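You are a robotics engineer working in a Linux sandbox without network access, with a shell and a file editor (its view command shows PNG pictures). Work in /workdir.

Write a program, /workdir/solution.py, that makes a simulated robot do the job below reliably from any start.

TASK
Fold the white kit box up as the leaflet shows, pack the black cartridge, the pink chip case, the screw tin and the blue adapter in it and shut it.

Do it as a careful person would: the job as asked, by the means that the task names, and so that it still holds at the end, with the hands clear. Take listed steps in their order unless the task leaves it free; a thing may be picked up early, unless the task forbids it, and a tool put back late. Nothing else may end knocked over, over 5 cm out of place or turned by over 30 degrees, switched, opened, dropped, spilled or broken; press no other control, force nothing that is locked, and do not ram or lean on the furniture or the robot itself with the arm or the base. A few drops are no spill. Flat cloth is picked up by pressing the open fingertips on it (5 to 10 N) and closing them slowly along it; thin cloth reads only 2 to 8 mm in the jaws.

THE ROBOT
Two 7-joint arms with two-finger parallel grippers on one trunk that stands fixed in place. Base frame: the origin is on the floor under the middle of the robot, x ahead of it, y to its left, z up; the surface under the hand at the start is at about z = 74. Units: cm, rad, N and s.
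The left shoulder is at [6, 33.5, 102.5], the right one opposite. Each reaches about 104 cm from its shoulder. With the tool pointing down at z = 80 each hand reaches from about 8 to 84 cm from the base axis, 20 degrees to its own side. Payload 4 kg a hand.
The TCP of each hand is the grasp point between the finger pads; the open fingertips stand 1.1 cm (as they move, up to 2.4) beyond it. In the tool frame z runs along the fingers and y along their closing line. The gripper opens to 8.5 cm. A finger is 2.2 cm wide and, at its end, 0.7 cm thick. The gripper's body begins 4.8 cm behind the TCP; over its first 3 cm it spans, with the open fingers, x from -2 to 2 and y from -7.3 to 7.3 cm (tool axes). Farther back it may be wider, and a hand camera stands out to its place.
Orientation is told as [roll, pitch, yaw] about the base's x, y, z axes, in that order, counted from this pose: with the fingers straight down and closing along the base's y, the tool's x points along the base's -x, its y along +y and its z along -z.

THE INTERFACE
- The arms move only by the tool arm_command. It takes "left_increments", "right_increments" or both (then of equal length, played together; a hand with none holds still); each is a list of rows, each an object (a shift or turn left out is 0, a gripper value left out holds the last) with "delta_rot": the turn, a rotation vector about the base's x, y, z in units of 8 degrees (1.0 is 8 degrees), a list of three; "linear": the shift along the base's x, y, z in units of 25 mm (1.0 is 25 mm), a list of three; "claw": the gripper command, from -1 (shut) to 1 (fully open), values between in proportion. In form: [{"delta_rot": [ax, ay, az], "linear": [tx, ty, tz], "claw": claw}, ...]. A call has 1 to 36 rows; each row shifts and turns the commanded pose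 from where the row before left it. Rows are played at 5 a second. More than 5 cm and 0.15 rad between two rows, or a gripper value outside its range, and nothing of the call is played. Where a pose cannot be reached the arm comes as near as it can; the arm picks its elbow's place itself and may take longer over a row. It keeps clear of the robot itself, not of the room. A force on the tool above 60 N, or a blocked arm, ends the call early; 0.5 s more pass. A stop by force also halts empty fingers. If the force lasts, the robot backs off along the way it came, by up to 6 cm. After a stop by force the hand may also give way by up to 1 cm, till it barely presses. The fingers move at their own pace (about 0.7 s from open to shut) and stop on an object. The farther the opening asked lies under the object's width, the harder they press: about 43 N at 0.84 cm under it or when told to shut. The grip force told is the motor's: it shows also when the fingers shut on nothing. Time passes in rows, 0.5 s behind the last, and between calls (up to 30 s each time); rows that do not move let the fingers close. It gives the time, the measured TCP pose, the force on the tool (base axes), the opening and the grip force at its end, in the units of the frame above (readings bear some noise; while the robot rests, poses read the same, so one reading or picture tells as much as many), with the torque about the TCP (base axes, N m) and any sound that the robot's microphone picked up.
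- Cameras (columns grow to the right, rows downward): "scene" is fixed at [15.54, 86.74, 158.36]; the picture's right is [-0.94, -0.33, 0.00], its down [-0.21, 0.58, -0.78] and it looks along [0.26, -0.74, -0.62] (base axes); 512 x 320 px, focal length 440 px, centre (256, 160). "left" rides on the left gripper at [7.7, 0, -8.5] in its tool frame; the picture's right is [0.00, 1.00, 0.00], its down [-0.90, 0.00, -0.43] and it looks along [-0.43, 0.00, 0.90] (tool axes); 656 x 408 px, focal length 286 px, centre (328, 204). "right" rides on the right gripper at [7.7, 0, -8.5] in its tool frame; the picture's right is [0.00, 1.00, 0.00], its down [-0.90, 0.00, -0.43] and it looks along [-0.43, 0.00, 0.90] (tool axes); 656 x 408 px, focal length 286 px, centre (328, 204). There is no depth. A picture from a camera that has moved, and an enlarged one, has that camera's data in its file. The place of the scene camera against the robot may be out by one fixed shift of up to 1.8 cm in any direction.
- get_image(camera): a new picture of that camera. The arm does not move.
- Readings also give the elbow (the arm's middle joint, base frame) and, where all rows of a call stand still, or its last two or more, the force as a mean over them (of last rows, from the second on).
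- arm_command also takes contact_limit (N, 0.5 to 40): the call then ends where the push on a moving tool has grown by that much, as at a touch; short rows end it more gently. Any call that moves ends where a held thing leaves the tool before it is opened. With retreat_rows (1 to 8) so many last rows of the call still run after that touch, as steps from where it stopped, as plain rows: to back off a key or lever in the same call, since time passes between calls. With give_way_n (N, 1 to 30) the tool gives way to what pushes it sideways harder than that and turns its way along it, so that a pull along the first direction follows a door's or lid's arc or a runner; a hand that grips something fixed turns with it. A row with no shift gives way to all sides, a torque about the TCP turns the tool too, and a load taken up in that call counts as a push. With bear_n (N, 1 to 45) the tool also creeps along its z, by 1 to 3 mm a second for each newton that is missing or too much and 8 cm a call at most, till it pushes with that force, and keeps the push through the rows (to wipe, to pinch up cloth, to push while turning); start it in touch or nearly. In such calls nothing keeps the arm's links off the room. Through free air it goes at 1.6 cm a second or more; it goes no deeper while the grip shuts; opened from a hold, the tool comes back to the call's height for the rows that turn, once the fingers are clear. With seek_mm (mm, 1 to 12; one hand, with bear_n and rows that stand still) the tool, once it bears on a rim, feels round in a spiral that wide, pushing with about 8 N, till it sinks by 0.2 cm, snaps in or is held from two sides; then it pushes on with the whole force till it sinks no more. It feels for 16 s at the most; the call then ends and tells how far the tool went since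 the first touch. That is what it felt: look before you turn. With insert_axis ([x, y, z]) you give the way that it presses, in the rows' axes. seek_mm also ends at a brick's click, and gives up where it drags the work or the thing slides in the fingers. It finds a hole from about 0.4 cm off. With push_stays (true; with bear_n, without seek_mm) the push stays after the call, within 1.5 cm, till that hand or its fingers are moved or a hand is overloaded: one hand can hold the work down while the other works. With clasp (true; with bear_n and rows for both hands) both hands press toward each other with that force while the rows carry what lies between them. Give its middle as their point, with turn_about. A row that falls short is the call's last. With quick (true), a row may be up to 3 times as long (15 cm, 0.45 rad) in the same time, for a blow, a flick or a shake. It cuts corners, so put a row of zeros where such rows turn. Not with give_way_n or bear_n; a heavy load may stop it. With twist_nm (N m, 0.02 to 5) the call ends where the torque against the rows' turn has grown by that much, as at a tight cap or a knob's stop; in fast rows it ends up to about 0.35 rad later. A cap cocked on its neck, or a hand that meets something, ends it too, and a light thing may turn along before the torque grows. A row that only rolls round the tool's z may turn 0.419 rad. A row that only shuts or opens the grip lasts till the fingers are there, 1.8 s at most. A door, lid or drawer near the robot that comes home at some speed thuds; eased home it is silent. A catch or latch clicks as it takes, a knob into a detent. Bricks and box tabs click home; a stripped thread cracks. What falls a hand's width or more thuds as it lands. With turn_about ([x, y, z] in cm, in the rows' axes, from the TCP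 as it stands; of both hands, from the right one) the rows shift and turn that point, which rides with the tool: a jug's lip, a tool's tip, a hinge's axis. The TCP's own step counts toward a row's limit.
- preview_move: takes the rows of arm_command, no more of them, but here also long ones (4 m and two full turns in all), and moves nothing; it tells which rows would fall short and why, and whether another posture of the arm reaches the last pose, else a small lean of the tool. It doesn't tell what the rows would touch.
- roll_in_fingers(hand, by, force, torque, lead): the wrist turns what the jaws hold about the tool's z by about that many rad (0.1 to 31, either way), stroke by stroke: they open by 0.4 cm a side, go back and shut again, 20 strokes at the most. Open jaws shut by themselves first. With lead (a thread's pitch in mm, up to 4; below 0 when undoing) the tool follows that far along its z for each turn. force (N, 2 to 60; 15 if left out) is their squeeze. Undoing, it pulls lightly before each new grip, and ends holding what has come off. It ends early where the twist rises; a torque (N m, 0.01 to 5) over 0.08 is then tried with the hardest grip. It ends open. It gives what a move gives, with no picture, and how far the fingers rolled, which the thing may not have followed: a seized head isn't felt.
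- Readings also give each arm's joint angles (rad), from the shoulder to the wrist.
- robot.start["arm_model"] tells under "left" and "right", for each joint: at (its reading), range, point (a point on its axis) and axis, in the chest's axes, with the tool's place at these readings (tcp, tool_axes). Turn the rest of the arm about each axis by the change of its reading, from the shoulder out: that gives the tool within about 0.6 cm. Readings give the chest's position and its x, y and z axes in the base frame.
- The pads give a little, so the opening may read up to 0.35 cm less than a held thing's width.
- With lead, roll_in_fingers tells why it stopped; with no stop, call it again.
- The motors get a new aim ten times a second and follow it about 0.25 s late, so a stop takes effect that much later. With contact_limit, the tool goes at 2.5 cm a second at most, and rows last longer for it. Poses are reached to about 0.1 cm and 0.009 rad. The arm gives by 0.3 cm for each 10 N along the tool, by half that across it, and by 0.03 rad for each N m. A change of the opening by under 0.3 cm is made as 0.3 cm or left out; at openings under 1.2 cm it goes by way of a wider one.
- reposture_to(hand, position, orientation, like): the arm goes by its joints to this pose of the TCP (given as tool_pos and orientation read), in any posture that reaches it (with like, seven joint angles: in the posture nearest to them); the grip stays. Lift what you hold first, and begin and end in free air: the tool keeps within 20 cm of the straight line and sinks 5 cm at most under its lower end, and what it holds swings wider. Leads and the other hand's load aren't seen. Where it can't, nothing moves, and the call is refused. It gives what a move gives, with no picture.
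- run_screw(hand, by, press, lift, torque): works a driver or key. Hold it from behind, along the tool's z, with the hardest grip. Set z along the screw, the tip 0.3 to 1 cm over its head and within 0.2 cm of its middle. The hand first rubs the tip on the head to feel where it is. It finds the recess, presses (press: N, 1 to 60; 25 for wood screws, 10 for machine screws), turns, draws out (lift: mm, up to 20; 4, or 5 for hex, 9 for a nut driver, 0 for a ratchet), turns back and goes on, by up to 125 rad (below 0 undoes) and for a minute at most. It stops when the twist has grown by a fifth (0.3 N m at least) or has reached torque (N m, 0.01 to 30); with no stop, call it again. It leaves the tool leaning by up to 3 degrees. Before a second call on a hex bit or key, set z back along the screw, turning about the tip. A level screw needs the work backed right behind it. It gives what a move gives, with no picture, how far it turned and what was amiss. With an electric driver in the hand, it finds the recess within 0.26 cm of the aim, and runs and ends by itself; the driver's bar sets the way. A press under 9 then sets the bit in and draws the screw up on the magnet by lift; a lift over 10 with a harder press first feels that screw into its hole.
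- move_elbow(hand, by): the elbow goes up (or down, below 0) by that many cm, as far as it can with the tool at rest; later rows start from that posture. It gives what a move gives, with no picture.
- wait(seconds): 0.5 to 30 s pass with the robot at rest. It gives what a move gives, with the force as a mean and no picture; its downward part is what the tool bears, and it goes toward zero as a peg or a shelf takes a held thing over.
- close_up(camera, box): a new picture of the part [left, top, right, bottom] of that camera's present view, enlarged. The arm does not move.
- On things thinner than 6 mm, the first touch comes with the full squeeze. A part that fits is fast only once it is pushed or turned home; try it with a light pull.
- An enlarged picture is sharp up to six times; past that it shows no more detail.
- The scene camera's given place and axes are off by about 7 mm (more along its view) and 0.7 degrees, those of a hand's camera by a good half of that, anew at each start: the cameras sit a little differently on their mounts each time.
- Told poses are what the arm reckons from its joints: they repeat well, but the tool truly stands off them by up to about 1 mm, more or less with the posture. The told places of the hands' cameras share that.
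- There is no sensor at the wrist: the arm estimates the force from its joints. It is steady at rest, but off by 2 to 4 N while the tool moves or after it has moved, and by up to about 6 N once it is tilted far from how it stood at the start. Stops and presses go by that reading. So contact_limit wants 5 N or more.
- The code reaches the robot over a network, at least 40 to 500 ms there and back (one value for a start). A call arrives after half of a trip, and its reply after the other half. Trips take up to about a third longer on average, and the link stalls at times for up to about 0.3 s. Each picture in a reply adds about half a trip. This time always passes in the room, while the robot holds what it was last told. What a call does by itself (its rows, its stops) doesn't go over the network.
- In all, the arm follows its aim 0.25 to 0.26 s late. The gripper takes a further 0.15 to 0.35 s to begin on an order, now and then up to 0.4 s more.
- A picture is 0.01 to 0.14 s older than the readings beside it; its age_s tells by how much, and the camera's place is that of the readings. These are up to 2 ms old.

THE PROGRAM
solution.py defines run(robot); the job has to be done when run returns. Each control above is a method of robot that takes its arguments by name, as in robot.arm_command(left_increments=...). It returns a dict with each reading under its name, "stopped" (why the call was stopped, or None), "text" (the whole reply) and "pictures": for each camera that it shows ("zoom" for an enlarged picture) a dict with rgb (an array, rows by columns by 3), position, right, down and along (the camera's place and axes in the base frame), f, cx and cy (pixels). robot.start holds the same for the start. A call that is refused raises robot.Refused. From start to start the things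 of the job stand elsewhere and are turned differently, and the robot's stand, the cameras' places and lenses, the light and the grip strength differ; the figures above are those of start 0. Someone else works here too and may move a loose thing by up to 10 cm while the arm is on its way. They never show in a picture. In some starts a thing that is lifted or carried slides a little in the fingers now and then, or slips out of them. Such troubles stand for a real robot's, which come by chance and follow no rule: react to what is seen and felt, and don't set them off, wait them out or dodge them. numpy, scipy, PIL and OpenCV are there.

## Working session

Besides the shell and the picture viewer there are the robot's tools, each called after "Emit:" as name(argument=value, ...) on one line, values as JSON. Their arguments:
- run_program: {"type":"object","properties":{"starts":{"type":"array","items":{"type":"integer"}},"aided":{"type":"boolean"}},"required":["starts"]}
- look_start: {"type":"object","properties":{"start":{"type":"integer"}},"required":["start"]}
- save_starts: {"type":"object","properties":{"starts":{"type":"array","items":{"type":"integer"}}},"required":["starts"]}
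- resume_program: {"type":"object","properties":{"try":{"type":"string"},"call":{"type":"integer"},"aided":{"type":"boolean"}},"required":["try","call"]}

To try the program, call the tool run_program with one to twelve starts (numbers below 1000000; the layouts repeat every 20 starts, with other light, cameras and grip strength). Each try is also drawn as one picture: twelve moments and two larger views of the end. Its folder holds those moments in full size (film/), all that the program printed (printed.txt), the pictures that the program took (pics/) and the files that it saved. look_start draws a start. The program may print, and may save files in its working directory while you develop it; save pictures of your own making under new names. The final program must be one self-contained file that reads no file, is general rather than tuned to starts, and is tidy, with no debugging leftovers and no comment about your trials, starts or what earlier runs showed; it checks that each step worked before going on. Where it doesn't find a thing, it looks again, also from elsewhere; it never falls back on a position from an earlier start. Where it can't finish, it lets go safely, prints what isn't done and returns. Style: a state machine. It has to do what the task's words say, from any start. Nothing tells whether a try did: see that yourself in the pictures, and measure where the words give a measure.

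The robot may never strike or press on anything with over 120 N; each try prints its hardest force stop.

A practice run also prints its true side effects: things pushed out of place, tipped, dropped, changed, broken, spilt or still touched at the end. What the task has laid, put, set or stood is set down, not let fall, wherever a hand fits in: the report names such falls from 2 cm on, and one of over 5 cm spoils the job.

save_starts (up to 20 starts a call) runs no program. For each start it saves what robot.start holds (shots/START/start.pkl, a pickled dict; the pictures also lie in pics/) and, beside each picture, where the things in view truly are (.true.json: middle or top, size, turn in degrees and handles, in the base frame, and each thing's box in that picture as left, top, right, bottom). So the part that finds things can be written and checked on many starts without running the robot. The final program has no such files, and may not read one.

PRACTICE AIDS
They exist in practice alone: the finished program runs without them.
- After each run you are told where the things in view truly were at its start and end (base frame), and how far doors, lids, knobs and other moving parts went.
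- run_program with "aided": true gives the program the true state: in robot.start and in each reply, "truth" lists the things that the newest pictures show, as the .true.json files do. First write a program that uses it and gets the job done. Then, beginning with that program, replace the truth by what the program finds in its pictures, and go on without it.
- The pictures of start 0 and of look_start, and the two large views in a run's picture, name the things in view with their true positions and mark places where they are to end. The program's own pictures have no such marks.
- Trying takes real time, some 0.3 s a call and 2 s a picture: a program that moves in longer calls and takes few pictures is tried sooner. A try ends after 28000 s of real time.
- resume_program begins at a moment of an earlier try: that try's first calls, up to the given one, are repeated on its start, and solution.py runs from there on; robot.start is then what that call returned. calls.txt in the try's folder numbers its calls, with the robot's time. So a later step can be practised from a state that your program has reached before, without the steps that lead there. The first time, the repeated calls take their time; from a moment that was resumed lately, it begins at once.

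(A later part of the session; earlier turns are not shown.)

Emit:
run_program(starts=[26,28,33,35,36,37,38,39], aided=true)

```text
start 26: the program ran to its end; ended at 516 s after 253 calls; force stops 0; side effects: none; picture: runs/053_start26/film.png
truly, at the start (base frame, cm): white kit box middle [41.1, 6.1, 74.2], turned 16.0 degrees; black cartridge middle [61.6, 12.4, 74.9], turned 52.0 degrees; white kit box inside top [41.1, 6.3, 74.3], turned 16.0 degrees; pink chip case middle [57.3, 26.7, 75.0], turned 61.0 degrees; screw tin middle [68.5, -22.0, 75.0], turned -26.0 degrees; blue adapter middle [51.4, -30.3, 74.8], turned 10.0 degrees; white kit box inner wall middle [45.1, -7.9, 74.2], turned to 0.0 degrees (shut 90.0, open 0.0); white kit box wall top middle [44.4, -5.5, 74.2], turned to 0.0 degrees (shut 90.0, open 0.0); white kit box front wall middle [43.7, -3.1, 74.2], turned to -0.0 degrees (shut 90.0, open 0.0); white kit box right front ear middle [54.2, -0.4, 74.2], turned to -0.0 degrees (shut 90.0, open 0.0); white kit box back wall middle [38.5, 15.3, 74.2], turned to -0.1 degrees (shut 90.0, open 0.0); white kit box right back ear middle [48.9, 18.2, 74.2], turned to 0.0 degrees (shut 90.0, open 0.0); white kit box lid middle [36.1, 24.0, 74.1], turned to 0.1 degrees (shut 90.0, open 0.0); white kit box right side middle [51.5, 9.0, 74.2], turned to -0.0 degrees (shut 90.0, open 0.0); white kit box right lid wing middle [45.4, 27.0, 74.1], turned to 0.0 degrees (shut 90.0, open 0.0); white kit box left front ear middle [33.4, -6.3, 74.2], turned to -0.0 degrees (shut 90.0, open 0.0)
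truly, at the end (base frame, cm): white kit box middle [42.0, 6.0, 74.1], turned 15.0 degrees; black cartridge middle [61.6, 12.4, 74.9], turned 52.0 degrees; white kit box inside top [41.9, 6.2, 74.3], turned 15.0 degrees; pink chip case middle [57.3, 26.7, 75.0], turned 61.0 degrees; screw tin middle [68.5, -22.0, 75.0], turned -26.0 degrees; blue adapter middle [51.4, -30.3, 74.8], turned 10.0 degrees; white kit box inner wall middle [44.6, -4.0, 78.4], turned to 69.1 degrees (shut 90.0, open 0.0); white kit box right back ear middle [46.5, 14.8, 76.6], turned to 82.9 degrees (shut 90.0, open 0.0); white kit box left back ear middle [33.7, 11.6, 76.6], turned to 79.4 degrees (shut 90.0, open 0.0); white kit box wall top middle [44.9, -5.1, 76.4], turned to 30.2 degrees (shut 90.0, open 0.0); white kit box left side middle [33.3, 3.7, 76.3], turned to 81.7 degrees (shut 90.0, open 0.0); white kit box right side middle [50.7, 8.3, 76.3], turned to 81.1 degrees (shut 90.0, open 0.0); white kit box back wall middle [39.5, 15.3, 74.2], turned to 0.4 degrees (shut 90.0, open 0.0); white kit box front wall middle [44.4, -3.0, 75.1], turned to 26.4 degrees (shut 90.0, open 0.0); white kit box left front ear middle [37.8, -2.9, 76.7], turned to 80.2 degrees (shut 90.0, open 0.0); white kit box right front ear middle [50.0, 0.5, 76.7], turned to 82.9 degrees (shut 90.0, open 0.0)
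truly, parts that move: white kit box inner wall turns from 90 (shut) to 0 (open) degrees: 0 at the start, 0 to 123.3 on the way, 69.1 at the end; white kit box wall top turns from 90 (shut) to 0 (open) degrees: 0 at the start, 0 to 58.4 on the way, 30.2 at the end; white kit box front wall turns from 90 (shut) to 0 (open) degrees: -0 at the start, -0.1 to 91.5 on the way, 26.4 at the end; white kit box right front ear turns from 90 (shut) to 0 (open) degrees: -0 at the start, -16.7 to 150.3 on the way, 82.9 at the end; white kit box back wall turns from 90 (shut) to 0 (open) degrees: -0.1 at the start, -0.1 to 2.2 on the way, 0.4 at the end; white kit box right back ear turns from 90 (shut) to 0 (open) degrees: 0 at the start, -16.7 to 150 on the way, 82.9 at the end; white kit box lid turns from 90 (shut) to 0 (open) degrees: 0.1 at the start, -0.3 to 0.1 on the way, -0.3 at the end; white kit box right side turns from 90 (shut) to 0 (open) degrees: -0 at the start, -0 to 142.1 on the way, 81.1 at the end
Not done: gave up at 'roll the front wall'. The next step would be to roll the front wall; not packed: black cartridge, pink chip case, screw tin, blue adapter; the lid is not shut.
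calls 253 clock 516.0

start 28: the program ran to its end; ended at 777 s after 366 calls; force stops 0; side effects: none; picture: runs/053_start28/film.png
truly, at the start (base frame, cm): white kit box middle [53.7, -8.6, 74.1], turned -110.0 degrees; black cartridge middle [52.4, 17.5, 74.9], turned -164.0 degrees; white kit box inside top [53.8, -8.6, 74.3], turned -110.0 degrees; pink chip case middle [72.5, 21.5, 75.0], turned -19.0 degrees; screw tin middle [62.7, -30.8, 75.0], turned -146.0 degrees; blue adapter middle [46.8, -35.5, 74.8], turned 154.0 degrees; white kit box left front ear middle [48.2, 5.0, 74.1], turned to -0.0 degrees (shut 90.0, open 0.0); white kit box left side middle [57.4, 1.6, 74.1], turned to 0.0 degrees (shut 90.0, open 0.0); white kit box front wall middle [44.7, -5.2, 74.1], turned to -0.0 degrees (shut 90.0, open 0.0); white kit box left back ear middle [66.3, -1.7, 74.1], turned to 0.0 degrees (shut 90.0, open 0.0); white kit box wall top middle [42.3, -4.4, 74.1], turned to -0.0 degrees (shut 90.0, open 0.0); white kit box inner wall middle [40.0, -3.5, 74.1], turned to 0.0 degrees (shut 90.0, open 0.0); white kit box right side middle [49.9, -18.7, 74.1], turned to 0.0 degrees (shut 90.0, open 0.0); white kit box right back ear middle [58.8, -22.0, 74.1], turned to 0.0 degrees (shut 90.0, open 0.0); white kit box right front ear middle [40.7, -15.3, 74.1], turned to -0.0 degrees (shut 90.0, open 0.0); fire button middle [47.5, -44.5, 75.4], turned -90.0 degrees
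truly, at the end (base frame, cm): white kit box middle [46.7, -16.4, 74.1], turned -22.0 degrees; white kit box inside top [46.8, -16.3, 74.3], turned -22.0 degrees; white kit box wall top middle [44.1, -23.0, 78.5], turned to 85.0 degrees (shut 90.0, open 0.0); white kit box inner wall middle [44.2, -22.6, 76.4], turned to 94.0 degrees (shut 90.0, open 0.0); white kit box front wall middle [43.9, -23.3, 76.3], turned to 89.3 degrees (shut 90.0, open 0.0); white kit box lid flap middle [44.3, -22.3, 76.2], turned to 87.8 degrees (shut 90.0, open 0.0); white kit box lid middle [46.9, -15.9, 78.2], turned to 92.4 degrees (shut 90.0, open 0.0); white kit box back wall middle [49.5, -9.5, 76.3], turned to 89.9 degrees (shut 90.0, open 0.0); white kit box left lid wing middle [39.3, -13.1, 76.5], turned to 91.5 degrees (shut 90.0, open 0.0); white kit box right lid wing middle [54.4, -19.2, 76.5], turned to 92.9 degrees (shut 90.0, open 0.0); white kit box left side middle [38.7, -13.2, 76.3], turned to 89.3 degrees (shut 90.0, open 0.0); white kit box right side middle [54.8, -19.6, 76.3], turned to 89.3 degrees (shut 90.0, open 0.0); fire button middle [47.5, -44.5, 75.4], turned -90.0 degrees; joystick cover middle [59.5, -48.0, 76.3], turned -88.0 degrees
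truly, parts that move: white kit box left front ear turns from 90 (shut) to 0 (open) degrees: -0 at the start, -21.4 to 146 on the way, 89.5 at the end; white kit box left side turns from 90 (shut) to 0 (open) degrees: 0 at the start, 0 to 143.8 on the way, 89.3 at the end; white kit box front wall turns from 90 (shut) to 0 (open) degrees: -0 at the start, -0.1 to 90.7 on the way, 89.3 at the end; white kit box left back ear turns from 90 (shut) to 0 (open) degrees: 0 at the start, -21.3 to 146.6 on the way, 89.5 at the end; white kit box wall top turns from 90 (shut) to 0 (open) degrees: -0 at the start, -0 to 98.5 on the way, 85 at the end; white kit box inner wall turns from 90 (shut) to 0 (open) degrees: 0 at the start, -0.9 to 107.1 on the way, 94 at the end; white kit box right side turns from 90 (shut) to 0 (open) degrees: 0 at the start, 0 to 144.3 on the way, 89.3 at the end; white kit box right back ear turns from 90 (shut) to 0 (open) degrees: 0 at the start, -22.8 to 145.9 on the way, 89.5 at the end
The box is folded, packed and shut.
calls 366 clock 776.2

start 33: the program ran to its end; ended at 871 s after 403 calls; force stops 0; side effects: none; picture: runs/053_start33/film.png
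truly, at the start (base frame, cm): white kit box middle [49.2, -6.2, 74.2], turned -100.0 degrees; black cartridge middle [55.7, 14.3, 74.9], turned 17.0 degrees; white kit box inside top [49.4, -6.2, 74.3], turned -100.0 degrees; pink chip case middle [72.9, 12.8, 75.0], turned -172.0 degrees; screw tin middle [36.5, -34.1, 75.0], turned 98.0 degrees; blue adapter middle [48.4, -27.1, 74.8], turned -58.0 degrees; joystick cover middle [49.5, -48.0, 76.3], turned -88.0 degrees; fire button middle [37.5, -44.5, 75.4], turned -90.0 degrees; white kit box right back ear middle [56.8, -18.4, 74.2], turned to 0.0 degrees (shut 90.0, open 0.0); white kit box left side middle [51.0, 4.5, 74.2], turned to -0.0 degrees (shut 90.0, open 0.0); white kit box right side middle [47.5, -16.8, 74.2], turned to -0.0 degrees (shut 90.0, open 0.0); fire button middle [37.5, -50.9, 75.4], turned -90.0 degrees; white kit box left front ear middle [41.4, 6.1, 74.2], turned to -0.0 degrees (shut 90.0, open 0.0); white kit box right lid wing middle [66.3, -19.0, 74.1], turned to 0.0 degrees (shut 90.0, open 0.0); white kit box left back ear middle [60.4, 2.9, 74.2], turned to 0.0 degrees (shut 90.0, open 0.0); white kit box right front ear middle [37.8, -15.2, 74.2], turned to -0.0 degrees (shut 90.0, open 0.0)
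truly, at the end (base frame, cm): white kit box inside top [43.6, 10.6, 74.3], turned -162.0 degrees; white kit box wall top middle [41.3, 17.5, 78.5], turned to 87.5 degrees (shut 90.0, open 0.0); white kit box front wall middle [41.2, 17.9, 76.3], turned to 89.3 degrees (shut 90.0, open 0.0); white kit box inner wall middle [41.4, 17.2, 76.4], turned to 91.6 degrees (shut 90.0, open 0.0); white kit box lid flap middle [41.6, 16.9, 76.4], turned to 88.5 degrees (shut 90.0, open 0.0); white kit box lid middle [43.7, 10.3, 78.3], turned to 91.7 degrees (shut 90.0, open 0.0); white kit box back wall middle [45.9, 3.8, 76.3], turned to 89.9 degrees (shut 90.0, open 0.0); white kit box right lid wing middle [35.9, 8.0, 76.6], turned to 92.1 degrees (shut 90.0, open 0.0); white kit box right side middle [35.3, 8.1, 76.3], turned to 89.2 degrees (shut 90.0, open 0.0); white kit box left side middle [51.8, 13.6, 76.3], turned to 89.2 degrees (shut 90.0, open 0.0); nylon spacer middle [56.1, 41.7, 74.7], turned -90.0 degrees; nylon spacer middle [55.7, 46.0, 74.7], turned -90.0 degrees; leaflet middle [89.3, -8.7, 87.3], turned -85.0 degrees; blue rig board middle [63.3, 47.0, 75.1], turned -92.0 degrees
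truly, parts that move: white kit box right back ear turns from 90 (shut) to 0 (open) degrees: 0 at the start, -27.3 to 143.2 on the way, 89.5 at the end; white kit box left side turns from 90 (shut) to 0 (open) degrees: -0 at the start, -0 to 144.2 on the way, 89.2 at the end; white kit box right side turns from 90 (shut) to 0 (open) degrees: -0 at the start, -0 to 145.9 on the way, 89.2 at the end; white kit box left front ear turns from 90 (shut) to 0 (open) degrees: -0 at the start, -22.4 to 144.6 on the way, 89.5 at the end; white kit box right lid wing turns from 90 (shut) to 0 (open) degrees: 0 at the start, 0 to 162.3 on the way, 92.1 at the end; white kit box left back ear turns from 90 (shut) to 0 (open) degrees: 0 at the start, -22.4 to 146 on the way, 89.5 at the end; white kit box right front ear turns from 90 (shut) to 0 (open) degrees: -0 at the start, -27.4 to 142.4 on the way, 89.5 at the end; white kit box front wall turns from 90 (shut) to 0 (open) degrees: -0 at the start, -0.1 to 91.6 on the way, 89.3 at the end
roll the front wall: the left hand could not reach its pose
The box is folded, packed and shut.
calls 403 clock 870.0

start 35: the program ran to its end; ended at 810 s after 398 calls; force stops 0; side effects: none; picture: runs/053_start35/film.png
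truly, at the start (base frame, cm): white kit box middle [41.4, -2.5, 74.1], turned -65.0 degrees; black cartridge middle [56.7, 21.7, 74.9], turned 87.0 degrees; white kit box inside top [41.6, -2.5, 74.3], turned -65.0 degrees; pink chip case middle [45.4, 21.3, 75.0], turned 178.0 degrees; screw tin middle [41.1, -25.1, 75.0], turned -144.0 degrees; blue adapter middle [57.4, -20.8, 74.8], turned -18.0 degrees; white kit box right side middle [45.9, -12.4, 74.1], turned to 0.0 degrees (shut 90.0, open 0.0); white kit box right front ear middle [37.0, -16.4, 74.1], turned to -0.0 degrees (shut 90.0, open 0.0); white kit box right back ear middle [54.6, -8.4, 74.1], turned to 0.0 degrees (shut 90.0, open 0.0); joystick cover middle [49.5, -43.0, 76.3], turned -88.0 degrees; fire button middle [37.5, -39.5, 75.4], turned -90.0 degrees; white kit box right lid wing middle [62.7, -3.5, 74.1], turned to 0.0 degrees (shut 90.0, open 0.0); white kit box front wall middle [32.7, -6.5, 74.1], turned to -0.0 degrees (shut 90.0, open 0.0); white kit box left lid wing middle [54.5, 14.3, 74.1], turned to 0.0 degrees (shut 90.0, open 0.0); white kit box back wall middle [50.1, 1.5, 74.1], turned to -0.0 degrees (shut 90.0, open 0.0); white kit box wall top middle [30.5, -7.6, 74.1], turned to -0.0 degrees (shut 90.0, open 0.0)
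truly, at the end (base frame, cm): white kit box inside top [47.2, -13.0, 74.3], turned -30.0 degrees; white kit box wall top middle [43.6, -19.3, 78.5], turned to 87.5 degrees (shut 90.0, open 0.0); white kit box front wall middle [43.4, -19.6, 76.3], turned to 89.3 degrees (shut 90.0, open 0.0); white kit box inner wall middle [43.8, -19.0, 76.4], turned to 91.5 degrees (shut 90.0, open 0.0); white kit box lid flap middle [43.9, -18.7, 76.3], turned to 88.4 degrees (shut 90.0, open 0.0); white kit box lid middle [47.4, -12.8, 78.3], turned to 91.8 degrees (shut 90.0, open 0.0); white kit box back wall middle [50.8, -6.8, 76.3], turned to 89.8 degrees (shut 90.0, open 0.0); white kit box left lid wing middle [40.2, -8.9, 76.6], turned to 93.4 degrees (shut 90.0, open 0.0); white kit box right lid wing middle [54.3, -17.0, 76.6], turned to 92.1 degrees (shut 90.0, open 0.0); white kit box left side middle [39.6, -8.9, 76.3], turned to 89.2 degrees (shut 90.0, open 0.0); white kit box right side middle [54.6, -17.5, 76.3], turned to 89.2 degrees (shut 90.0, open 0.0); fire button middle [37.5, -39.5, 75.4], turned -90.0 degrees; joystick cover middle [49.5, -43.0, 76.3], turned -88.0 degrees; fire button middle [37.5, -45.9, 75.4], turned -90.0 degrees; joystick ball middle [35.5, -52.5, 75.6], turned -90.0 degrees; leaflet middle [90.8, -9.8, 87.3], turned -87.0 degrees
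truly, parts that move: white kit box right side turns from 90 (shut) to 0 (open) degrees: 0 at the start, 0 to 145.6 on the way, 89.2 at the end; white kit box right front ear turns from 90 (shut) to 0 (open) degrees: -0 at the start, -26.4 to 144.8 on the way, 89.5 at the end; white kit box right back ear turns from 90 (shut) to 0 (open) degrees: 0 at the start, -26.3 to 146.3 on the way, 89.5 at the end; white kit box right lid wing turns from 90 (shut) to 0 (open) degrees: 0 at the start, 0 to 162.7 on the way, 92.1 at the end; white kit box front wall turns from 90 (shut) to 0 (open) degrees: -0 at the start, -0.2 to 90.7 on the way, 89.3 at the end; white kit box left lid wing turns from 90 (shut) to 0 (open) degrees: 0 at the start, 0 to 165.3 on the way, 93.4 at the end; white kit box back wall turns from 90 (shut) to 0 (open) degrees: -0 at the start, -0.1 to 90.7 on the way, 89.8 at the end; white kit box wall top turns from 90 (shut) to 0 (open) degrees: -0 at the start, -0 to 98.4 on the way, 87.5 at the end
pack a part: a move was stopped (stopped in row 7 (left hand): the held thing left the tool; the commanded pose is now the measured one)
The pink chip case is not in sight.
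The box is folded, packed and shut.
calls 398 clock 809.1

start 36: the program ran to its end; ended at 764 s after 378 calls; force stops 0; side effects: none; picture: runs/053_start36/film.png
truly, at the start (base frame, cm): white kit box middle [48.2, -5.9, 74.1], turned -106.0 degrees; black cartridge middle [34.2, 12.6, 74.9], turned 40.0 degrees; white kit box inside top [48.3, -6.0, 74.3], turned -106.0 degrees; pink chip case middle [53.1, 27.0, 75.0], turned 174.0 degrees; screw tin middle [42.8, -27.0, 75.0], turned -26.0 degrees; blue adapter middle [58.9, -31.3, 74.8], turned 12.0 degrees; white kit box left side middle [51.2, 4.5, 74.1], turned to 0.0 degrees (shut 90.0, open 0.0); white kit box left front ear middle [41.8, 7.2, 74.1], turned to -0.0 degrees (shut 90.0, open 0.0); white kit box left back ear middle [60.3, 1.8, 74.1], turned to 0.0 degrees (shut 90.0, open 0.0); white kit box right back ear middle [54.3, -19.0, 74.1], turned to 0.0 degrees (shut 90.0, open 0.0); white kit box right side middle [45.1, -16.3, 74.1], turned to 0.0 degrees (shut 90.0, open 0.0); white kit box front wall middle [39.0, -3.2, 74.1], turned to -0.0 degrees (shut 90.0, open 0.0); white kit box right lid wing middle [63.5, -20.7, 74.1], turned to 0.0 degrees (shut 90.0, open 0.0); white kit box wall top middle [36.6, -2.5, 74.1], turned to -0.0 degrees (shut 90.0, open 0.0); white kit box left lid wing middle [69.1, -1.8, 74.1], turned to 0.0 degrees (shut 90.0, open 0.0); white kit box back wall middle [57.4, -8.6, 74.1], turned to -0.0 degrees (shut 90.0, open 0.0)
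truly, at the end (base frame, cm): white kit box inside top [41.5, 0.5, 74.3], turned -114.0 degrees; white kit box wall top middle [34.8, 3.4, 78.5], turned to 85.9 degrees (shut 90.0, open 0.0); white kit box front wall middle [34.5, 3.6, 76.3], turned to 89.3 degrees (shut 90.0, open 0.0); white kit box inner wall middle [35.2, 3.3, 76.4], turned to 93.2 degrees (shut 90.0, open 0.0); white kit box lid flap middle [35.5, 3.1, 76.3], turned to 86.8 degrees (shut 90.0, open 0.0); white kit box lid middle [41.8, 0.3, 78.2], turned to 93.1 degrees (shut 90.0, open 0.0); white kit box back wall middle [48.1, -2.5, 76.3], turned to 88.9 degrees (shut 90.0, open 0.0); white kit box right lid wing middle [38.3, -7.0, 76.6], turned to 92.3 degrees (shut 90.0, open 0.0); white kit box left lid wing middle [45.0, 7.7, 76.6], turned to 94.0 degrees (shut 90.0, open 0.0); white kit box right side middle [37.7, -7.4, 76.3], turned to 89.3 degrees (shut 90.0, open 0.0); white kit box left side middle [44.9, 8.4, 76.3], turned to 89.3 degrees (shut 90.0, open 0.0); leaflet middle [88.2, 5.8, 87.3], turned -90.0 degrees; joystick cover middle [49.5, -43.0, 76.3], turned -88.0 degrees; fire button middle [37.5, -39.5, 75.4], turned -90.0 degrees
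truly, parts that move: white kit box left side turns from 90 (shut) to 0 (open) degrees: 0 at the start, 0 to 144.9 on the way, 89.3 at the end; white kit box left front ear turns from 90 (shut) to 0 (open) degrees: -0 at the start, -24.4 to 146.2 on the way, 89.5 at the end; white kit box left back ear turns from 90 (shut) to 0 (open) degrees: 0 at the start, -24.4 to 145.4 on the way, 90.1 at the end; white kit box right back ear turns from 90 (shut) to 0 (open) degrees: 0 at the start, -27.9 to 143.7 on the way, 90.1 at the end; white kit box right side turns from 90 (shut) to 0 (open) degrees: 0 at the start, 0 to 146.5 on the way, 89.3 at the end; white kit box front wall turns from 90 (shut) to 0 (open) degrees: -0 at the start, -0.1 to 90.7 on the way, 89.3 at the end; white kit box right lid wing turns from 90 (shut) to 0 (open) degrees: 0 at the start, 0 to 163.2 on the way, 92.3 at the end; white kit box wall top turns from 90 (shut) to 0 (open) degrees: -0 at the start, -0 to 98.5 on the way, 85.9 at the end
fold the flap: the edge of the blank slips off the finger
The box is folded, packed and shut.
calls 378 clock 763.1

start 37: the program ran to its end; ended at 720 s after 348 calls; force stops 0; side effects: none; picture: runs/053_start37/film.png
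truly, at the start (base frame, cm): white kit box middle [44.6, -3.1, 74.2], turned -75.0 degrees; black cartridge middle [54.9, 21.0, 74.9], turned 125.0 degrees; white kit box inside top [44.8, -3.0, 74.3], turned -75.0 degrees; pink chip case middle [64.3, 31.4, 75.0], turned -90.0 degrees; screw tin middle [52.9, -26.7, 75.0], turned -172.0 degrees; blue adapter middle [41.3, -27.3, 74.8], turned -38.0 degrees; white kit box left back ear middle [51.1, 9.8, 74.2], turned to 0.0 degrees (shut 90.0, open 0.0); white kit box left lid wing middle [60.5, 11.2, 74.1], turned to 0.0 degrees (shut 90.0, open 0.0); white kit box left side middle [41.9, 7.4, 74.2], turned to -0.0 degrees (shut 90.0, open 0.0); white kit box back wall middle [53.9, -0.7, 74.2], turned to -0.1 degrees (shut 90.0, open 0.0); white kit box lid middle [62.7, 1.6, 74.1], turned to 0.1 degrees (shut 90.0, open 0.0); white kit box right side middle [47.3, -13.6, 74.2], turned to -0.0 degrees (shut 90.0, open 0.0); white kit box right front ear middle [37.9, -16.0, 74.2], turned to -0.0 degrees (shut 90.0, open 0.0); white kit box lid flap middle [71.0, 3.7, 74.1], turned to 0.0 degrees (shut 90.0, open 0.0); white kit box left front ear middle [32.4, 4.9, 74.2], turned to -0.0 degrees (shut 90.0, open 0.0); white kit box front wall middle [35.3, -5.5, 74.2], turned to -0.0 degrees (shut 90.0, open 0.0)
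truly, at the end (base frame, cm): white kit box inside top [38.5, -1.2, 74.3], turned -109.0 degrees; white kit box wall top middle [31.7, 1.2, 78.5], turned to 87.9 degrees (shut 90.0, open 0.0); white kit box front wall middle [31.3, 1.3, 76.3], turned to 89.3 degrees (shut 90.0, open 0.0); white kit box inner wall middle [32.0, 1.1, 76.4], turned to 91.1 degrees (shut 90.0, open 0.0); white kit box lid flap middle [32.4, 1.0, 76.2], turned to 87.1 degrees (shut 90.0, open 0.0); white kit box lid middle [38.9, -1.3, 78.2], turned to 92.9 degrees (shut 90.0, open 0.0); white kit box back wall middle [45.4, -3.6, 76.3], turned to 89.2 degrees (shut 90.0, open 0.0); white kit box right lid wing middle [36.0, -8.8, 76.6], turned to 95.2 degrees (shut 90.0, open 0.0); white kit box left lid wing middle [41.4, 6.4, 76.6], turned to 93.1 degrees (shut 90.0, open 0.0); white kit box right side middle [35.5, -9.3, 76.3], turned to 89.3 degrees (shut 90.0, open 0.0); white kit box left side middle [41.2, 7.0, 76.3], turned to 89.3 degrees (shut 90.0, open 0.0); leaflet middle [90.6, 3.6, 87.3], turned -92.0 degrees; joystick cover middle [49.5, -43.0, 76.3], turned -88.0 degrees; fire button middle [37.5, -39.5, 75.4], turned -90.0 degrees
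truly, parts that move: white kit box left back ear turns from 90 (shut) to 0 (open) degrees: 0 at the start, -27.9 to 143.3 on the way, 89.5 at the end; white kit box left lid wing turns from 90 (shut) to 0 (open) degrees: 0 at the start, 0 to 165 on the way, 93.1 at the end; white kit box left side turns from 90 (shut) to 0 (open) degrees: -0 at the start, -0 to 146.6 on the way, 89.3 at the end; white kit box back wall turns from 90 (shut) to 0 (open) degrees: -0.1 at the start, -0.2 to 90.6 on the way, 89.2 at the end; white kit box lid turns from 90 (shut) to 0 (open) degrees: 0.1 at the start, -0 to 92.9 on the way, 92.9 at the end; white kit box right side turns from 90 (shut) to 0 (open) degrees: -0 at the start, -0 to 146 on the way, 89.3 at the end; white kit box right front ear turns from 90 (shut) to 0 (open) degrees: -0 at the start, -27.5 to 147.7 on the way, 89.5 at the end; white kit box lid flap turns from 90 (shut) to 0 (open) degrees: 0 at the start, 0 to 104.2 on the way, 87.1 at the end
The box is folded, packed and shut.
calls 348 clock 719.1

start 38: the program ran to its end; ended at 713 s after 368 calls; force stops 0; side effects: none; picture: runs/053_start38/film.png
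truly, at the start (base frame, cm): white kit box middle [49.4, -14.6, 74.1], turned -61.0 degrees; black cartridge middle [64.7, 15.4, 74.9], turned -31.0 degrees; white kit box inside top [49.6, -14.5, 74.3], turned -61.0 degrees; pink chip case middle [46.6, 8.3, 75.0], turned -166.0 degrees; screw tin middle [30.8, -29.7, 75.0], turned -123.0 degrees; blue adapter middle [56.8, -33.9, 74.8], turned 90.0 degrees; white kit box right front ear middle [46.1, -28.7, 74.1], turned to -0.0 degrees (shut 90.0, open 0.0); white kit box right side middle [54.6, -24.0, 74.1], turned to 0.0 degrees (shut 90.0, open 0.0); joystick cover middle [49.5, -48.0, 76.3], turned -88.0 degrees; white kit box right back ear middle [63.0, -19.4, 74.1], turned to 0.0 degrees (shut 90.0, open 0.0); fire button middle [37.5, -44.5, 75.4], turned -90.0 degrees; white kit box front wall middle [41.0, -19.2, 74.1], turned to -0.0 degrees (shut 90.0, open 0.0); white kit box wall top middle [38.9, -20.4, 74.1], turned to -0.0 degrees (shut 90.0, open 0.0); white kit box inner wall middle [36.7, -21.5, 74.1], turned to 0.0 degrees (shut 90.0, open 0.0); fire button middle [37.5, -50.9, 75.4], turned -90.0 degrees; white kit box back wall middle [57.8, -10.0, 74.1], turned to -0.0 degrees (shut 90.0, open 0.0)
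truly, at the end (base frame, cm): white kit box inside top [46.8, -16.0, 74.3], turned -32.0 degrees; white kit box wall top middle [42.9, -22.2, 78.5], turned to 86.8 degrees (shut 90.0, open 0.0); white kit box front wall middle [42.7, -22.5, 76.3], turned to 89.3 degrees (shut 90.0, open 0.0); white kit box inner wall middle [43.1, -21.9, 76.4], turned to 92.2 degrees (shut 90.0, open 0.0); white kit box lid flap middle [43.3, -21.6, 76.2], turned to 88.1 degrees (shut 90.0, open 0.0); white kit box lid middle [46.9, -15.7, 78.2], turned to 92.1 degrees (shut 90.0, open 0.0); white kit box back wall middle [50.6, -9.9, 76.3], turned to 89.9 degrees (shut 90.0, open 0.0); white kit box left lid wing middle [39.9, -11.6, 76.6], turned to 93.1 degrees (shut 90.0, open 0.0); white kit box right lid wing middle [53.7, -20.2, 76.6], turned to 93.1 degrees (shut 90.0, open 0.0); white kit box left side middle [39.3, -11.6, 76.3], turned to 89.3 degrees (shut 90.0, open 0.0); white kit box right side middle [54.0, -20.7, 76.3], turned to 89.3 degrees (shut 90.0, open 0.0); fire button middle [37.5, -44.5, 75.4], turned -90.0 degrees; joystick cover middle [49.5, -48.0, 76.3], turned -88.0 degrees; leaflet middle [88.0, -0.8, 87.3], turned -92.0 degrees; fire button middle [37.5, -50.9, 75.4], turned -90.0 degrees; joystick ball middle [35.5, -57.5, 75.6], turned -90.0 degrees
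truly, parts that move: white kit box right front ear turns from 90 (shut) to 0 (open) degrees: -0 at the start, -24.1 to 144.2 on the way, 89.5 at the end; white kit box right side turns from 90 (shut) to 0 (open) degrees: 0 at the start, 0 to 144.8 on the way, 89.3 at the end; white kit box right back ear turns from 90 (shut) to 0 (open) degrees: 0 at the start, -24.1 to 144.5 on the way, 89.5 at the end; white kit box front wall turns from 90 (shut) to 0 (open) degrees: -0 at the start, -0.1 to 90.7 on the way, 89.3 at the end; white kit box wall top turns from 90 (shut) to 0 (open) degrees: -0 at the start, -0 to 98.8 on the way, 86.8 at the end; white kit box inner wall turns from 90 (shut) to 0 (open) degrees: 0 at the start, -0.7 to 107.9 on the way, 92.2 at the end; white kit box back wall turns from 90 (shut) to 0 (open) degrees: -0 at the start, -0.1 to 90.7 on the way, 89.9 at the end; white kit box left front ear turns from 90 (shut) to 0 (open) degrees: -0 at the start, -14.3 to 145.5 on the way, 89.5 at the end
The box is folded, packed and shut.
calls 368 clock 712.9

start 39: the program ran to its end; ended at 942 s after 435 calls; force stops 0; side effects: none; picture: runs/053_start39/film.png
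truly, at the start (base frame, cm): white kit box middle [39.9, -13.1, 74.1], turned -98.0 degrees; black cartridge middle [59.0, 5.6, 74.9], turned -141.0 degrees; white kit box inside top [40.1, -13.1, 74.3], turned -98.0 degrees; pink chip case middle [50.0, 11.2, 75.0], turned 54.0 degrees; screw tin middle [32.8, -34.4, 75.0], turned 178.0 degrees; blue adapter middle [50.9, -36.3, 74.8], turned -17.0 degrees; joystick cover middle [44.5, -53.0, 76.3], turned -88.0 degrees; white kit box right back ear middle [47.8, -25.1, 74.1], turned to 0.0 degrees (shut 90.0, open 0.0); white kit box right lid wing middle [57.2, -25.5, 74.1], turned to 0.0 degrees (shut 90.0, open 0.0); white kit box left side middle [41.5, -2.4, 74.1], turned to 0.0 degrees (shut 90.0, open 0.0); white kit box left front ear middle [31.8, -1.0, 74.1], turned to -0.0 degrees (shut 90.0, open 0.0); white kit box left back ear middle [50.9, -3.8, 74.1], turned to 0.0 degrees (shut 90.0, open 0.0); white kit box right side middle [38.4, -23.8, 74.1], turned to 0.0 degrees (shut 90.0, open 0.0); white kit box front wall middle [30.5, -11.7, 74.1], turned to -0.0 degrees (shut 90.0, open 0.0); white kit box wall top middle [28.0, -11.3, 74.1], turned to -0.0 degrees (shut 90.0, open 0.0); white kit box inner wall middle [25.6, -11.0, 74.1], turned to 0.0 degrees (shut 90.0, open 0.0)
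truly, at the end (base frame, cm): white kit box inside top [37.7, 5.4, 74.3], turned -169.0 degrees; white kit box wall top middle [36.3, 12.5, 78.5], turned to 89.4 degrees (shut 90.0, open 0.0); white kit box front wall middle [36.2, 12.9, 76.3], turned to 89.3 degrees (shut 90.0, open 0.0); white kit box inner wall middle [36.4, 12.2, 76.3], turned to 89.6 degrees (shut 90.0, open 0.0); white kit box lid flap middle [36.5, 11.8, 76.2], turned to 87.7 degrees (shut 90.0, open 0.0); white kit box lid middle [37.8, 5.1, 78.2], turned to 92.4 degrees (shut 90.0, open 0.0); white kit box back wall middle [39.2, -1.7, 76.3], turned to 89.8 degrees (shut 90.0, open 0.0); white kit box right lid wing middle [29.8, 3.7, 76.5], turned to 92.7 degrees (shut 90.0, open 0.0); white kit box left lid wing middle [45.8, 6.9, 76.5], turned to 90.3 degrees (shut 90.0, open 0.0); white kit box right side middle [29.2, 3.9, 76.3], turned to 89.3 degrees (shut 90.0, open 0.0); white kit box left side middle [46.2, 7.3, 76.3], turned to 89.3 degrees (shut 90.0, open 0.0); nylon spacer middle [51.1, 36.7, 74.7], turned -90.0 degrees; blue rig board middle [58.3, 42.0, 75.1], turned -92.0 degrees; leaflet middle [81.6, -11.0, 87.3], turned -82.0 degrees
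truly, parts that move: white kit box right back ear turns from 90 (shut) to 0 (open) degrees: 0 at the start, -23.5 to 144.9 on the way, 89.5 at the end; white kit box right lid wing turns from 90 (shut) to 0 (open) degrees: 0 at the start, 0 to 163.2 on the way, 92.7 at the end; white kit box left side turns from 90 (shut) to 0 (open) degrees: 0 at the start, 0 to 146.7 on the way, 89.3 at the end; white kit box left front ear turns from 90 (shut) to 0 (open) degrees: -0 at the start, -28.1 to 146.4 on the way, 89.5 at the end; white kit box left back ear turns from 90 (shut) to 0 (open) degrees: 0 at the start, -28 to 147.7 on the way, 89.5 at the end; white kit box right side turns from 90 (shut) to 0 (open) degrees: 0 at the start, 0 to 144.5 on the way, 89.3 at the end; white kit box front wall turns from 90 (shut) to 0 (open) degrees: -0 at the start, -0.1 to 91.8 on the way, 89.3 at the end; white kit box wall top turns from 90 (shut) to 0 (open) degrees: -0 at the start, -0 to 98.1 on the way, 89.4 at the end
roll the front wall: the left hand could not reach its pose
pack a part: the screw tin is no longer where it was
The box is folded, packed and shut.
calls 435 clock 941.6
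```

```bash
cd /workdir; sed -n '/^== roll the front wall/,$p' runs/053_start26/log.txt | cut -c1-170 | head -80
```

```text
== roll the front wall None #87 t=184
#88 L[15.0 -3.4 12.27|-0 0 4|j7 -96] R[-28.7 3.8 12.25|0 -1 0|j7 -54] 
#89 L[4.6 -0.3 12.01|1 -0 1|j7 -116] R[-18.6 0.1 11.95|0 -2 -0|j7 -86] 
   ~look #91 0.4s q0.60 box(41.6 6.2 105.5) sight bl,
#92 L[4.5 -0.3 5.45|1 -0 1] R[-18.6 0.0 4.91|2 -1 -1] 
#93 L[4.6 -0.3 1.44|-0 -2 2] R[-18.6 0.0 0.94|-0 -3 -1] 
#94 L[4.5 -0.3 0.55|5 2 38] R[-18.6 0.0 -0.04|1 -0 7] 
   ~look #96 0.2s q0.39 box(41.6 6.5 105.3) sight 
#97 L[4.2 -0.2 0.54|10 2 32] R[-18.0 -0.0 -0.01|-11 0 3] 
#98 L[4.2 -0.2 0.53|17 3 35] R[-18.0 0.0 -0.00|-20 -1 4] 
#99 L[4.2 -0.3 0.53|15 3 34] R[-16.1 0.0 3.71|-6 -0 3]  T=20 I=38
#100 L[4.2 -0.3 0.56|3 1 29] R[-19.1 0.0 -0.02|1 -2 -0]  T=7 I=17
#101 L[4.2 -0.3 0.54|12 2 33] R[-17.7 0.1 -0.03|-7 -1 4] 
#102 L[4.2 -0.3 0.54|12 2 33] R[-15.9 0.1 2.40|-4 -0 3]  F=3 T=19 I=40
#103 L[4.2 -0.3 0.54|9 2 32] R[-13.5 0.1 3.83|-5 -0 0]  F=13 T=24 I=60
#104 L[4.2 -0.3 0.54|8 1 31] R[-10.9 0.1 5.64|-3 -1 3]  F=45
#105 L[4.2 -0.3 0.56|4 1 30] R[-6.8 0.1 5.75|-0 0 4]  SL=78 fl=89 fr=89 F=87 T=22 I=57
#106 L[4.2 -0.3 0.56|4 1 29] R[-6.3 0.1 5.40|1 0 5]  fl=94 fr=94 F=91 I=61
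#107 L[4.2 -0.3 0.56|4 0 29] R[-6.2 0.1 5.12|1 4 17]  T=25 I=64
#108 L[4.2 -0.3 0.55|3 1 31] R[-3.5 -0.4 3.96|-4 0 34]  SL=80 SR=80 fl=92 T=18 I=93
#109 L[4.2 -0.3 0.56|-4 2 39] R[-3.7 -0.5 2.61|8 -1 29]  SL=83 SR=83 fr=92 T=27 I=105
#110 L[4.2 -0.3 0.57|-9 2 37] R[-4.4 -0.5 1.63|10 -6 12]  SL=85 SR=85 fl=89 fr=89 F=89 T=39 I=111
#111 L[4.2 -0.3 0.58|-14 1 35] R[-5.5 -0.3 0.98|9 -6 -1]  SL=87 SR=87 T=51 I=119
#112 L[4.4 -0.3 0.58|-16 -0 34] R[-6.0 -0.1 0.84|12 -6 0]  F=91 T=58 I=122
#113 L[4.6 -0.3 0.60|-16 1 33] R[-6.0 -0.1 0.85|20 -7 -1] 
#114 L[4.8 -0.3 0.58|-18 2 33] R[-6.0 -0.1 0.85|26 -6 -2] 
#115 L[4.8 -0.3 0.55|8 1 45] R[-4.6 0.2 0.75|2 -3 1]  F=88 T=48 I=109
#116 L[4.8 -0.3 0.59|-8 0 38] R[-6.0 0.2 0.63|8 -0 -1]  F=91 T=57 I=122
#117 L[4.8 -0.3 0.61|-13 -0 35] R[-6.1 0.2 0.70|18 -3 -2] 
#118 L[4.8 -0.3 0.62|-17 0 34] R[-6.1 0.2 0.80|27 -4 -1]  B=2 box(41.7 6.1 0.3 y105 t2)
#119 L[4.8 -0.3 0.61|-17 1 36] R[-6.3 0.2 0.83|31 -4 0] 
#120 L[4.9 -0.3 0.54|10 0 46] R[-4.6 0.1 0.82|3 -2 0]  F=88 T=45 I=104 box(41.8 5.8 0.1 y105)
#121 L[4.8 -0.3 0.58|-8 -1 37] R[-6.3 0.2 0.72|11 -3 -0]  F=91 T=54 I=123 box(41.8 5.8 0.3 y105 t2)
#122 L[4.8 -0.3 0.60|-13 -1 35] R[-6.4 0.2 0.73|19 -2 0]  T=58 I=122
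#123 L[4.9 -0.3 0.61|-17 -0 34] R[-6.4 0.2 0.79|27 -3 0] 
#124 L[5.0 -0.3 0.59|-18 0 36] R[-6.9 0.2 0.79|29 -2 0]  box(41.9 5.3 0.4 y105 t2)
#125 L[5.0 -0.3 0.54|9 0 46] R[-4.6 0.2 0.78|2 -2 1]  F=84 T=40 I=94 box(41.9 5.3 0.1 y105)
#126 L[4.9 -0.4 0.56|8 1 35] R[-7.4 0.2 5.38|1 -2 -1]  SR=82 fl=81 fr=84 F=44 T=32 I=73
#127 L[4.8 -0.4 0.56|7 0 35] R[-7.3 0.2 3.64|1 -2 1]  SL=82
#128 L[4.8 -0.4 0.55|11 -0 36] R[-7.4 0.2 7.89|0 -2 -1] 
#129 L[4.3 -0.2 11.99|1 -0 1|j7 -89] R[-7.4 0.2 11.89|2 -1 0|j7 -99]  B=0
#130 L[4.3 0.1 15.04|1 -1 0|w8.53 0N|j7 -122] R[-18.9 0.1 14.93|2 -1 1|w8.53 0N|j7 -86] 
   ~look #132 6.6s q0.63 box(41.9 5.2 105.4) SL=83/82 SR=81/82 fl=78/81 F=38/44 T=92/32 sight bl,
== roll the front wall None #132 t=276
#133 L[4.6 0.0 12.00|1 -0 1|j7 -122] R[-18.6 0.1 11.89|-0 -2 0|j7 -84] 
   ~look #135 0.3s q0.70 box(41.9 5.2 105.3) sight bl,
#136 L[4.6 -0.0 5.37|2 -1 2] R[-18.7 0.1 4.89|1 -3 2] 
#137 L[4.5 -0.0 1.38|-0 -1 2] R[-18.7 0.1 0.99|1 -1 -1] 
#138 L[4.5 -0.0 0.56|4 4 35] R[-18.6 0.1 -0.03|1 1 8] 
   ~look #140 0.3s q0.44 box(41.9 5.2 105.5) sight 
#141 L[4.5 -0.1 0.57|11 2 32] R[-16.8 0.2 -0.03|-2 -1 1]  box(42.0 4.9 0.1 y105)
#142 L[4.4 -0.1 0.56|10 2 31] R[-15.2 0.2 2.35|1 -0 -0] 
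#143 L[4.4 -0.1 0.56|7 2 31] R[-12.8 0.2 3.86|2 -1 -0] 
#144 L[4.3 -0.1 0.57|4 2 29] R[-10.3 0.2 5.62|0 -3 0] 
#145 L[4.3 -0.1 0.57|1 3 29] R[-6.4 0.2 5.55|-1 -1 1]  F=53 I=77
#146 L[4.3 -0.1 0.57|1 2 29] R[-6.0 0.1 5.33|1 -2 2]  fl=86 fr=86 F=56 T=34
#147 L[4.3 -0.1 0.57|0 2 29] R[-5.9 0.1 4.50|4 -3 4]  SL=90 SR=90 fl=87 fr=88 T=36 I=88
#148 L[4.4 -0.1 0.57|-2 2 28] R[-3.3 0.2 1.90|0 -0 1]  SL=82 SR=82 fl=81 fr=84 F=52 T=33 I=73
#149 L[4.4 -0.1 0.58|-8 2 38] R[-4.3 0.2 0.62|0 -0 -0] 
#150 L[4.5 -0.2 0.57|-12 1 37] R[-5.0 0.2 0.61|1 -1 -1] 
#151 L[4.8 -0.2 0.59|-13 1 36] R[-5.9 0.2 0.69|1 -2 1]  F=48
#152 L[5.0 -0.2 0.57|-14 2 36] R[-6.6 0.1 0.77|0 -2 -0]  F=41 T=30 I=69 box(42.0 5.5 0.1 y105)
#153 L[5.1 -0.2 0.59|-16 3 35] R[-7.1 0.1 0.78|2 -1 0]  F=32
#154 L[5.2 -0.2 0.59|-17 3 34] R[-7.8 0.1 0.82|3 -1 2]  F=20
#155 L[5.2 -0.2 0.54|10 3 40] R[-4.3 0.2 0.81|1 -1 -1]  F=38
#156 L[5.2 -0.2 0.57|-7 1 36] R[-6.2 0.2 0.73|0 -3 -0] 
#157 L[5.3 -0.2 0.58|-13 2 35] R[-7.0 0.2 0.75|4 -2 1]  F=31
#158 L[5.3 -0.3 0.59|-15 2 34] R[-7.6 0.2 0.77|3 -1 2]  F=20
#159 L[5.4 -0.2 0.59|-16 1 34] R[-8.3 0.2 0.79|3 -1 1]  F=15
#160 L[5.4 -0.3 0.54|12 2 40] R[-4.3 0.3 0.80|0 -0 0]  F=32
#161 L[5.4 -0.3 0.57|-7 1 36] R[-6.6 0.2 0.72|-0 -2 -1] 
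#162 L[5.4 -0.3 0.59|-12 2 35] R[-7.5 0.2 0.78|2 -2 0]  F=21
#163 L[5.5 -0.2 0.58|-16 2 34] R[-8.0 0.2 0.76|2 -2 2]  F=15 box(41.9 5.9 0.1 y105)
#164 L[5.6 -0.3 0.59|-15 2 34] R[-8.6 0.2 0.77|3 -3 0]  F=12
#165 L[5.6 -0.3 0.54|15 3 41] R[-4.3 0.3 0.80|1 -1 -1]  F=28
#166 L[5.4 -0.3 0.55|11 2 31] R[-7.0 0.3 5.46|0 -1 1] 
#167 L[5.3 -0.3 0.56|9 2 31] R[-7.0 0.3 3.78|1 -2 2] 
#168 L[5.1 -0.3 0.54|10 1 31] R[-6.9 0.3 7.99|2 -1 0]  box(42.1 5.5 0.1 y105)
#169 L[4.7 -0.0 12.04|1 -1 2|j7 -96] R[-6.9 0.3 12.03|1 -1 -0|j7 -97] 
#170 L[4.8 -0.0 15.01|-1 -0 0|w8.49 0N|j7 -129] R[-18.6 0.3 14.99|1 -2 -2|w8.53 0N|j7 -84] 
```

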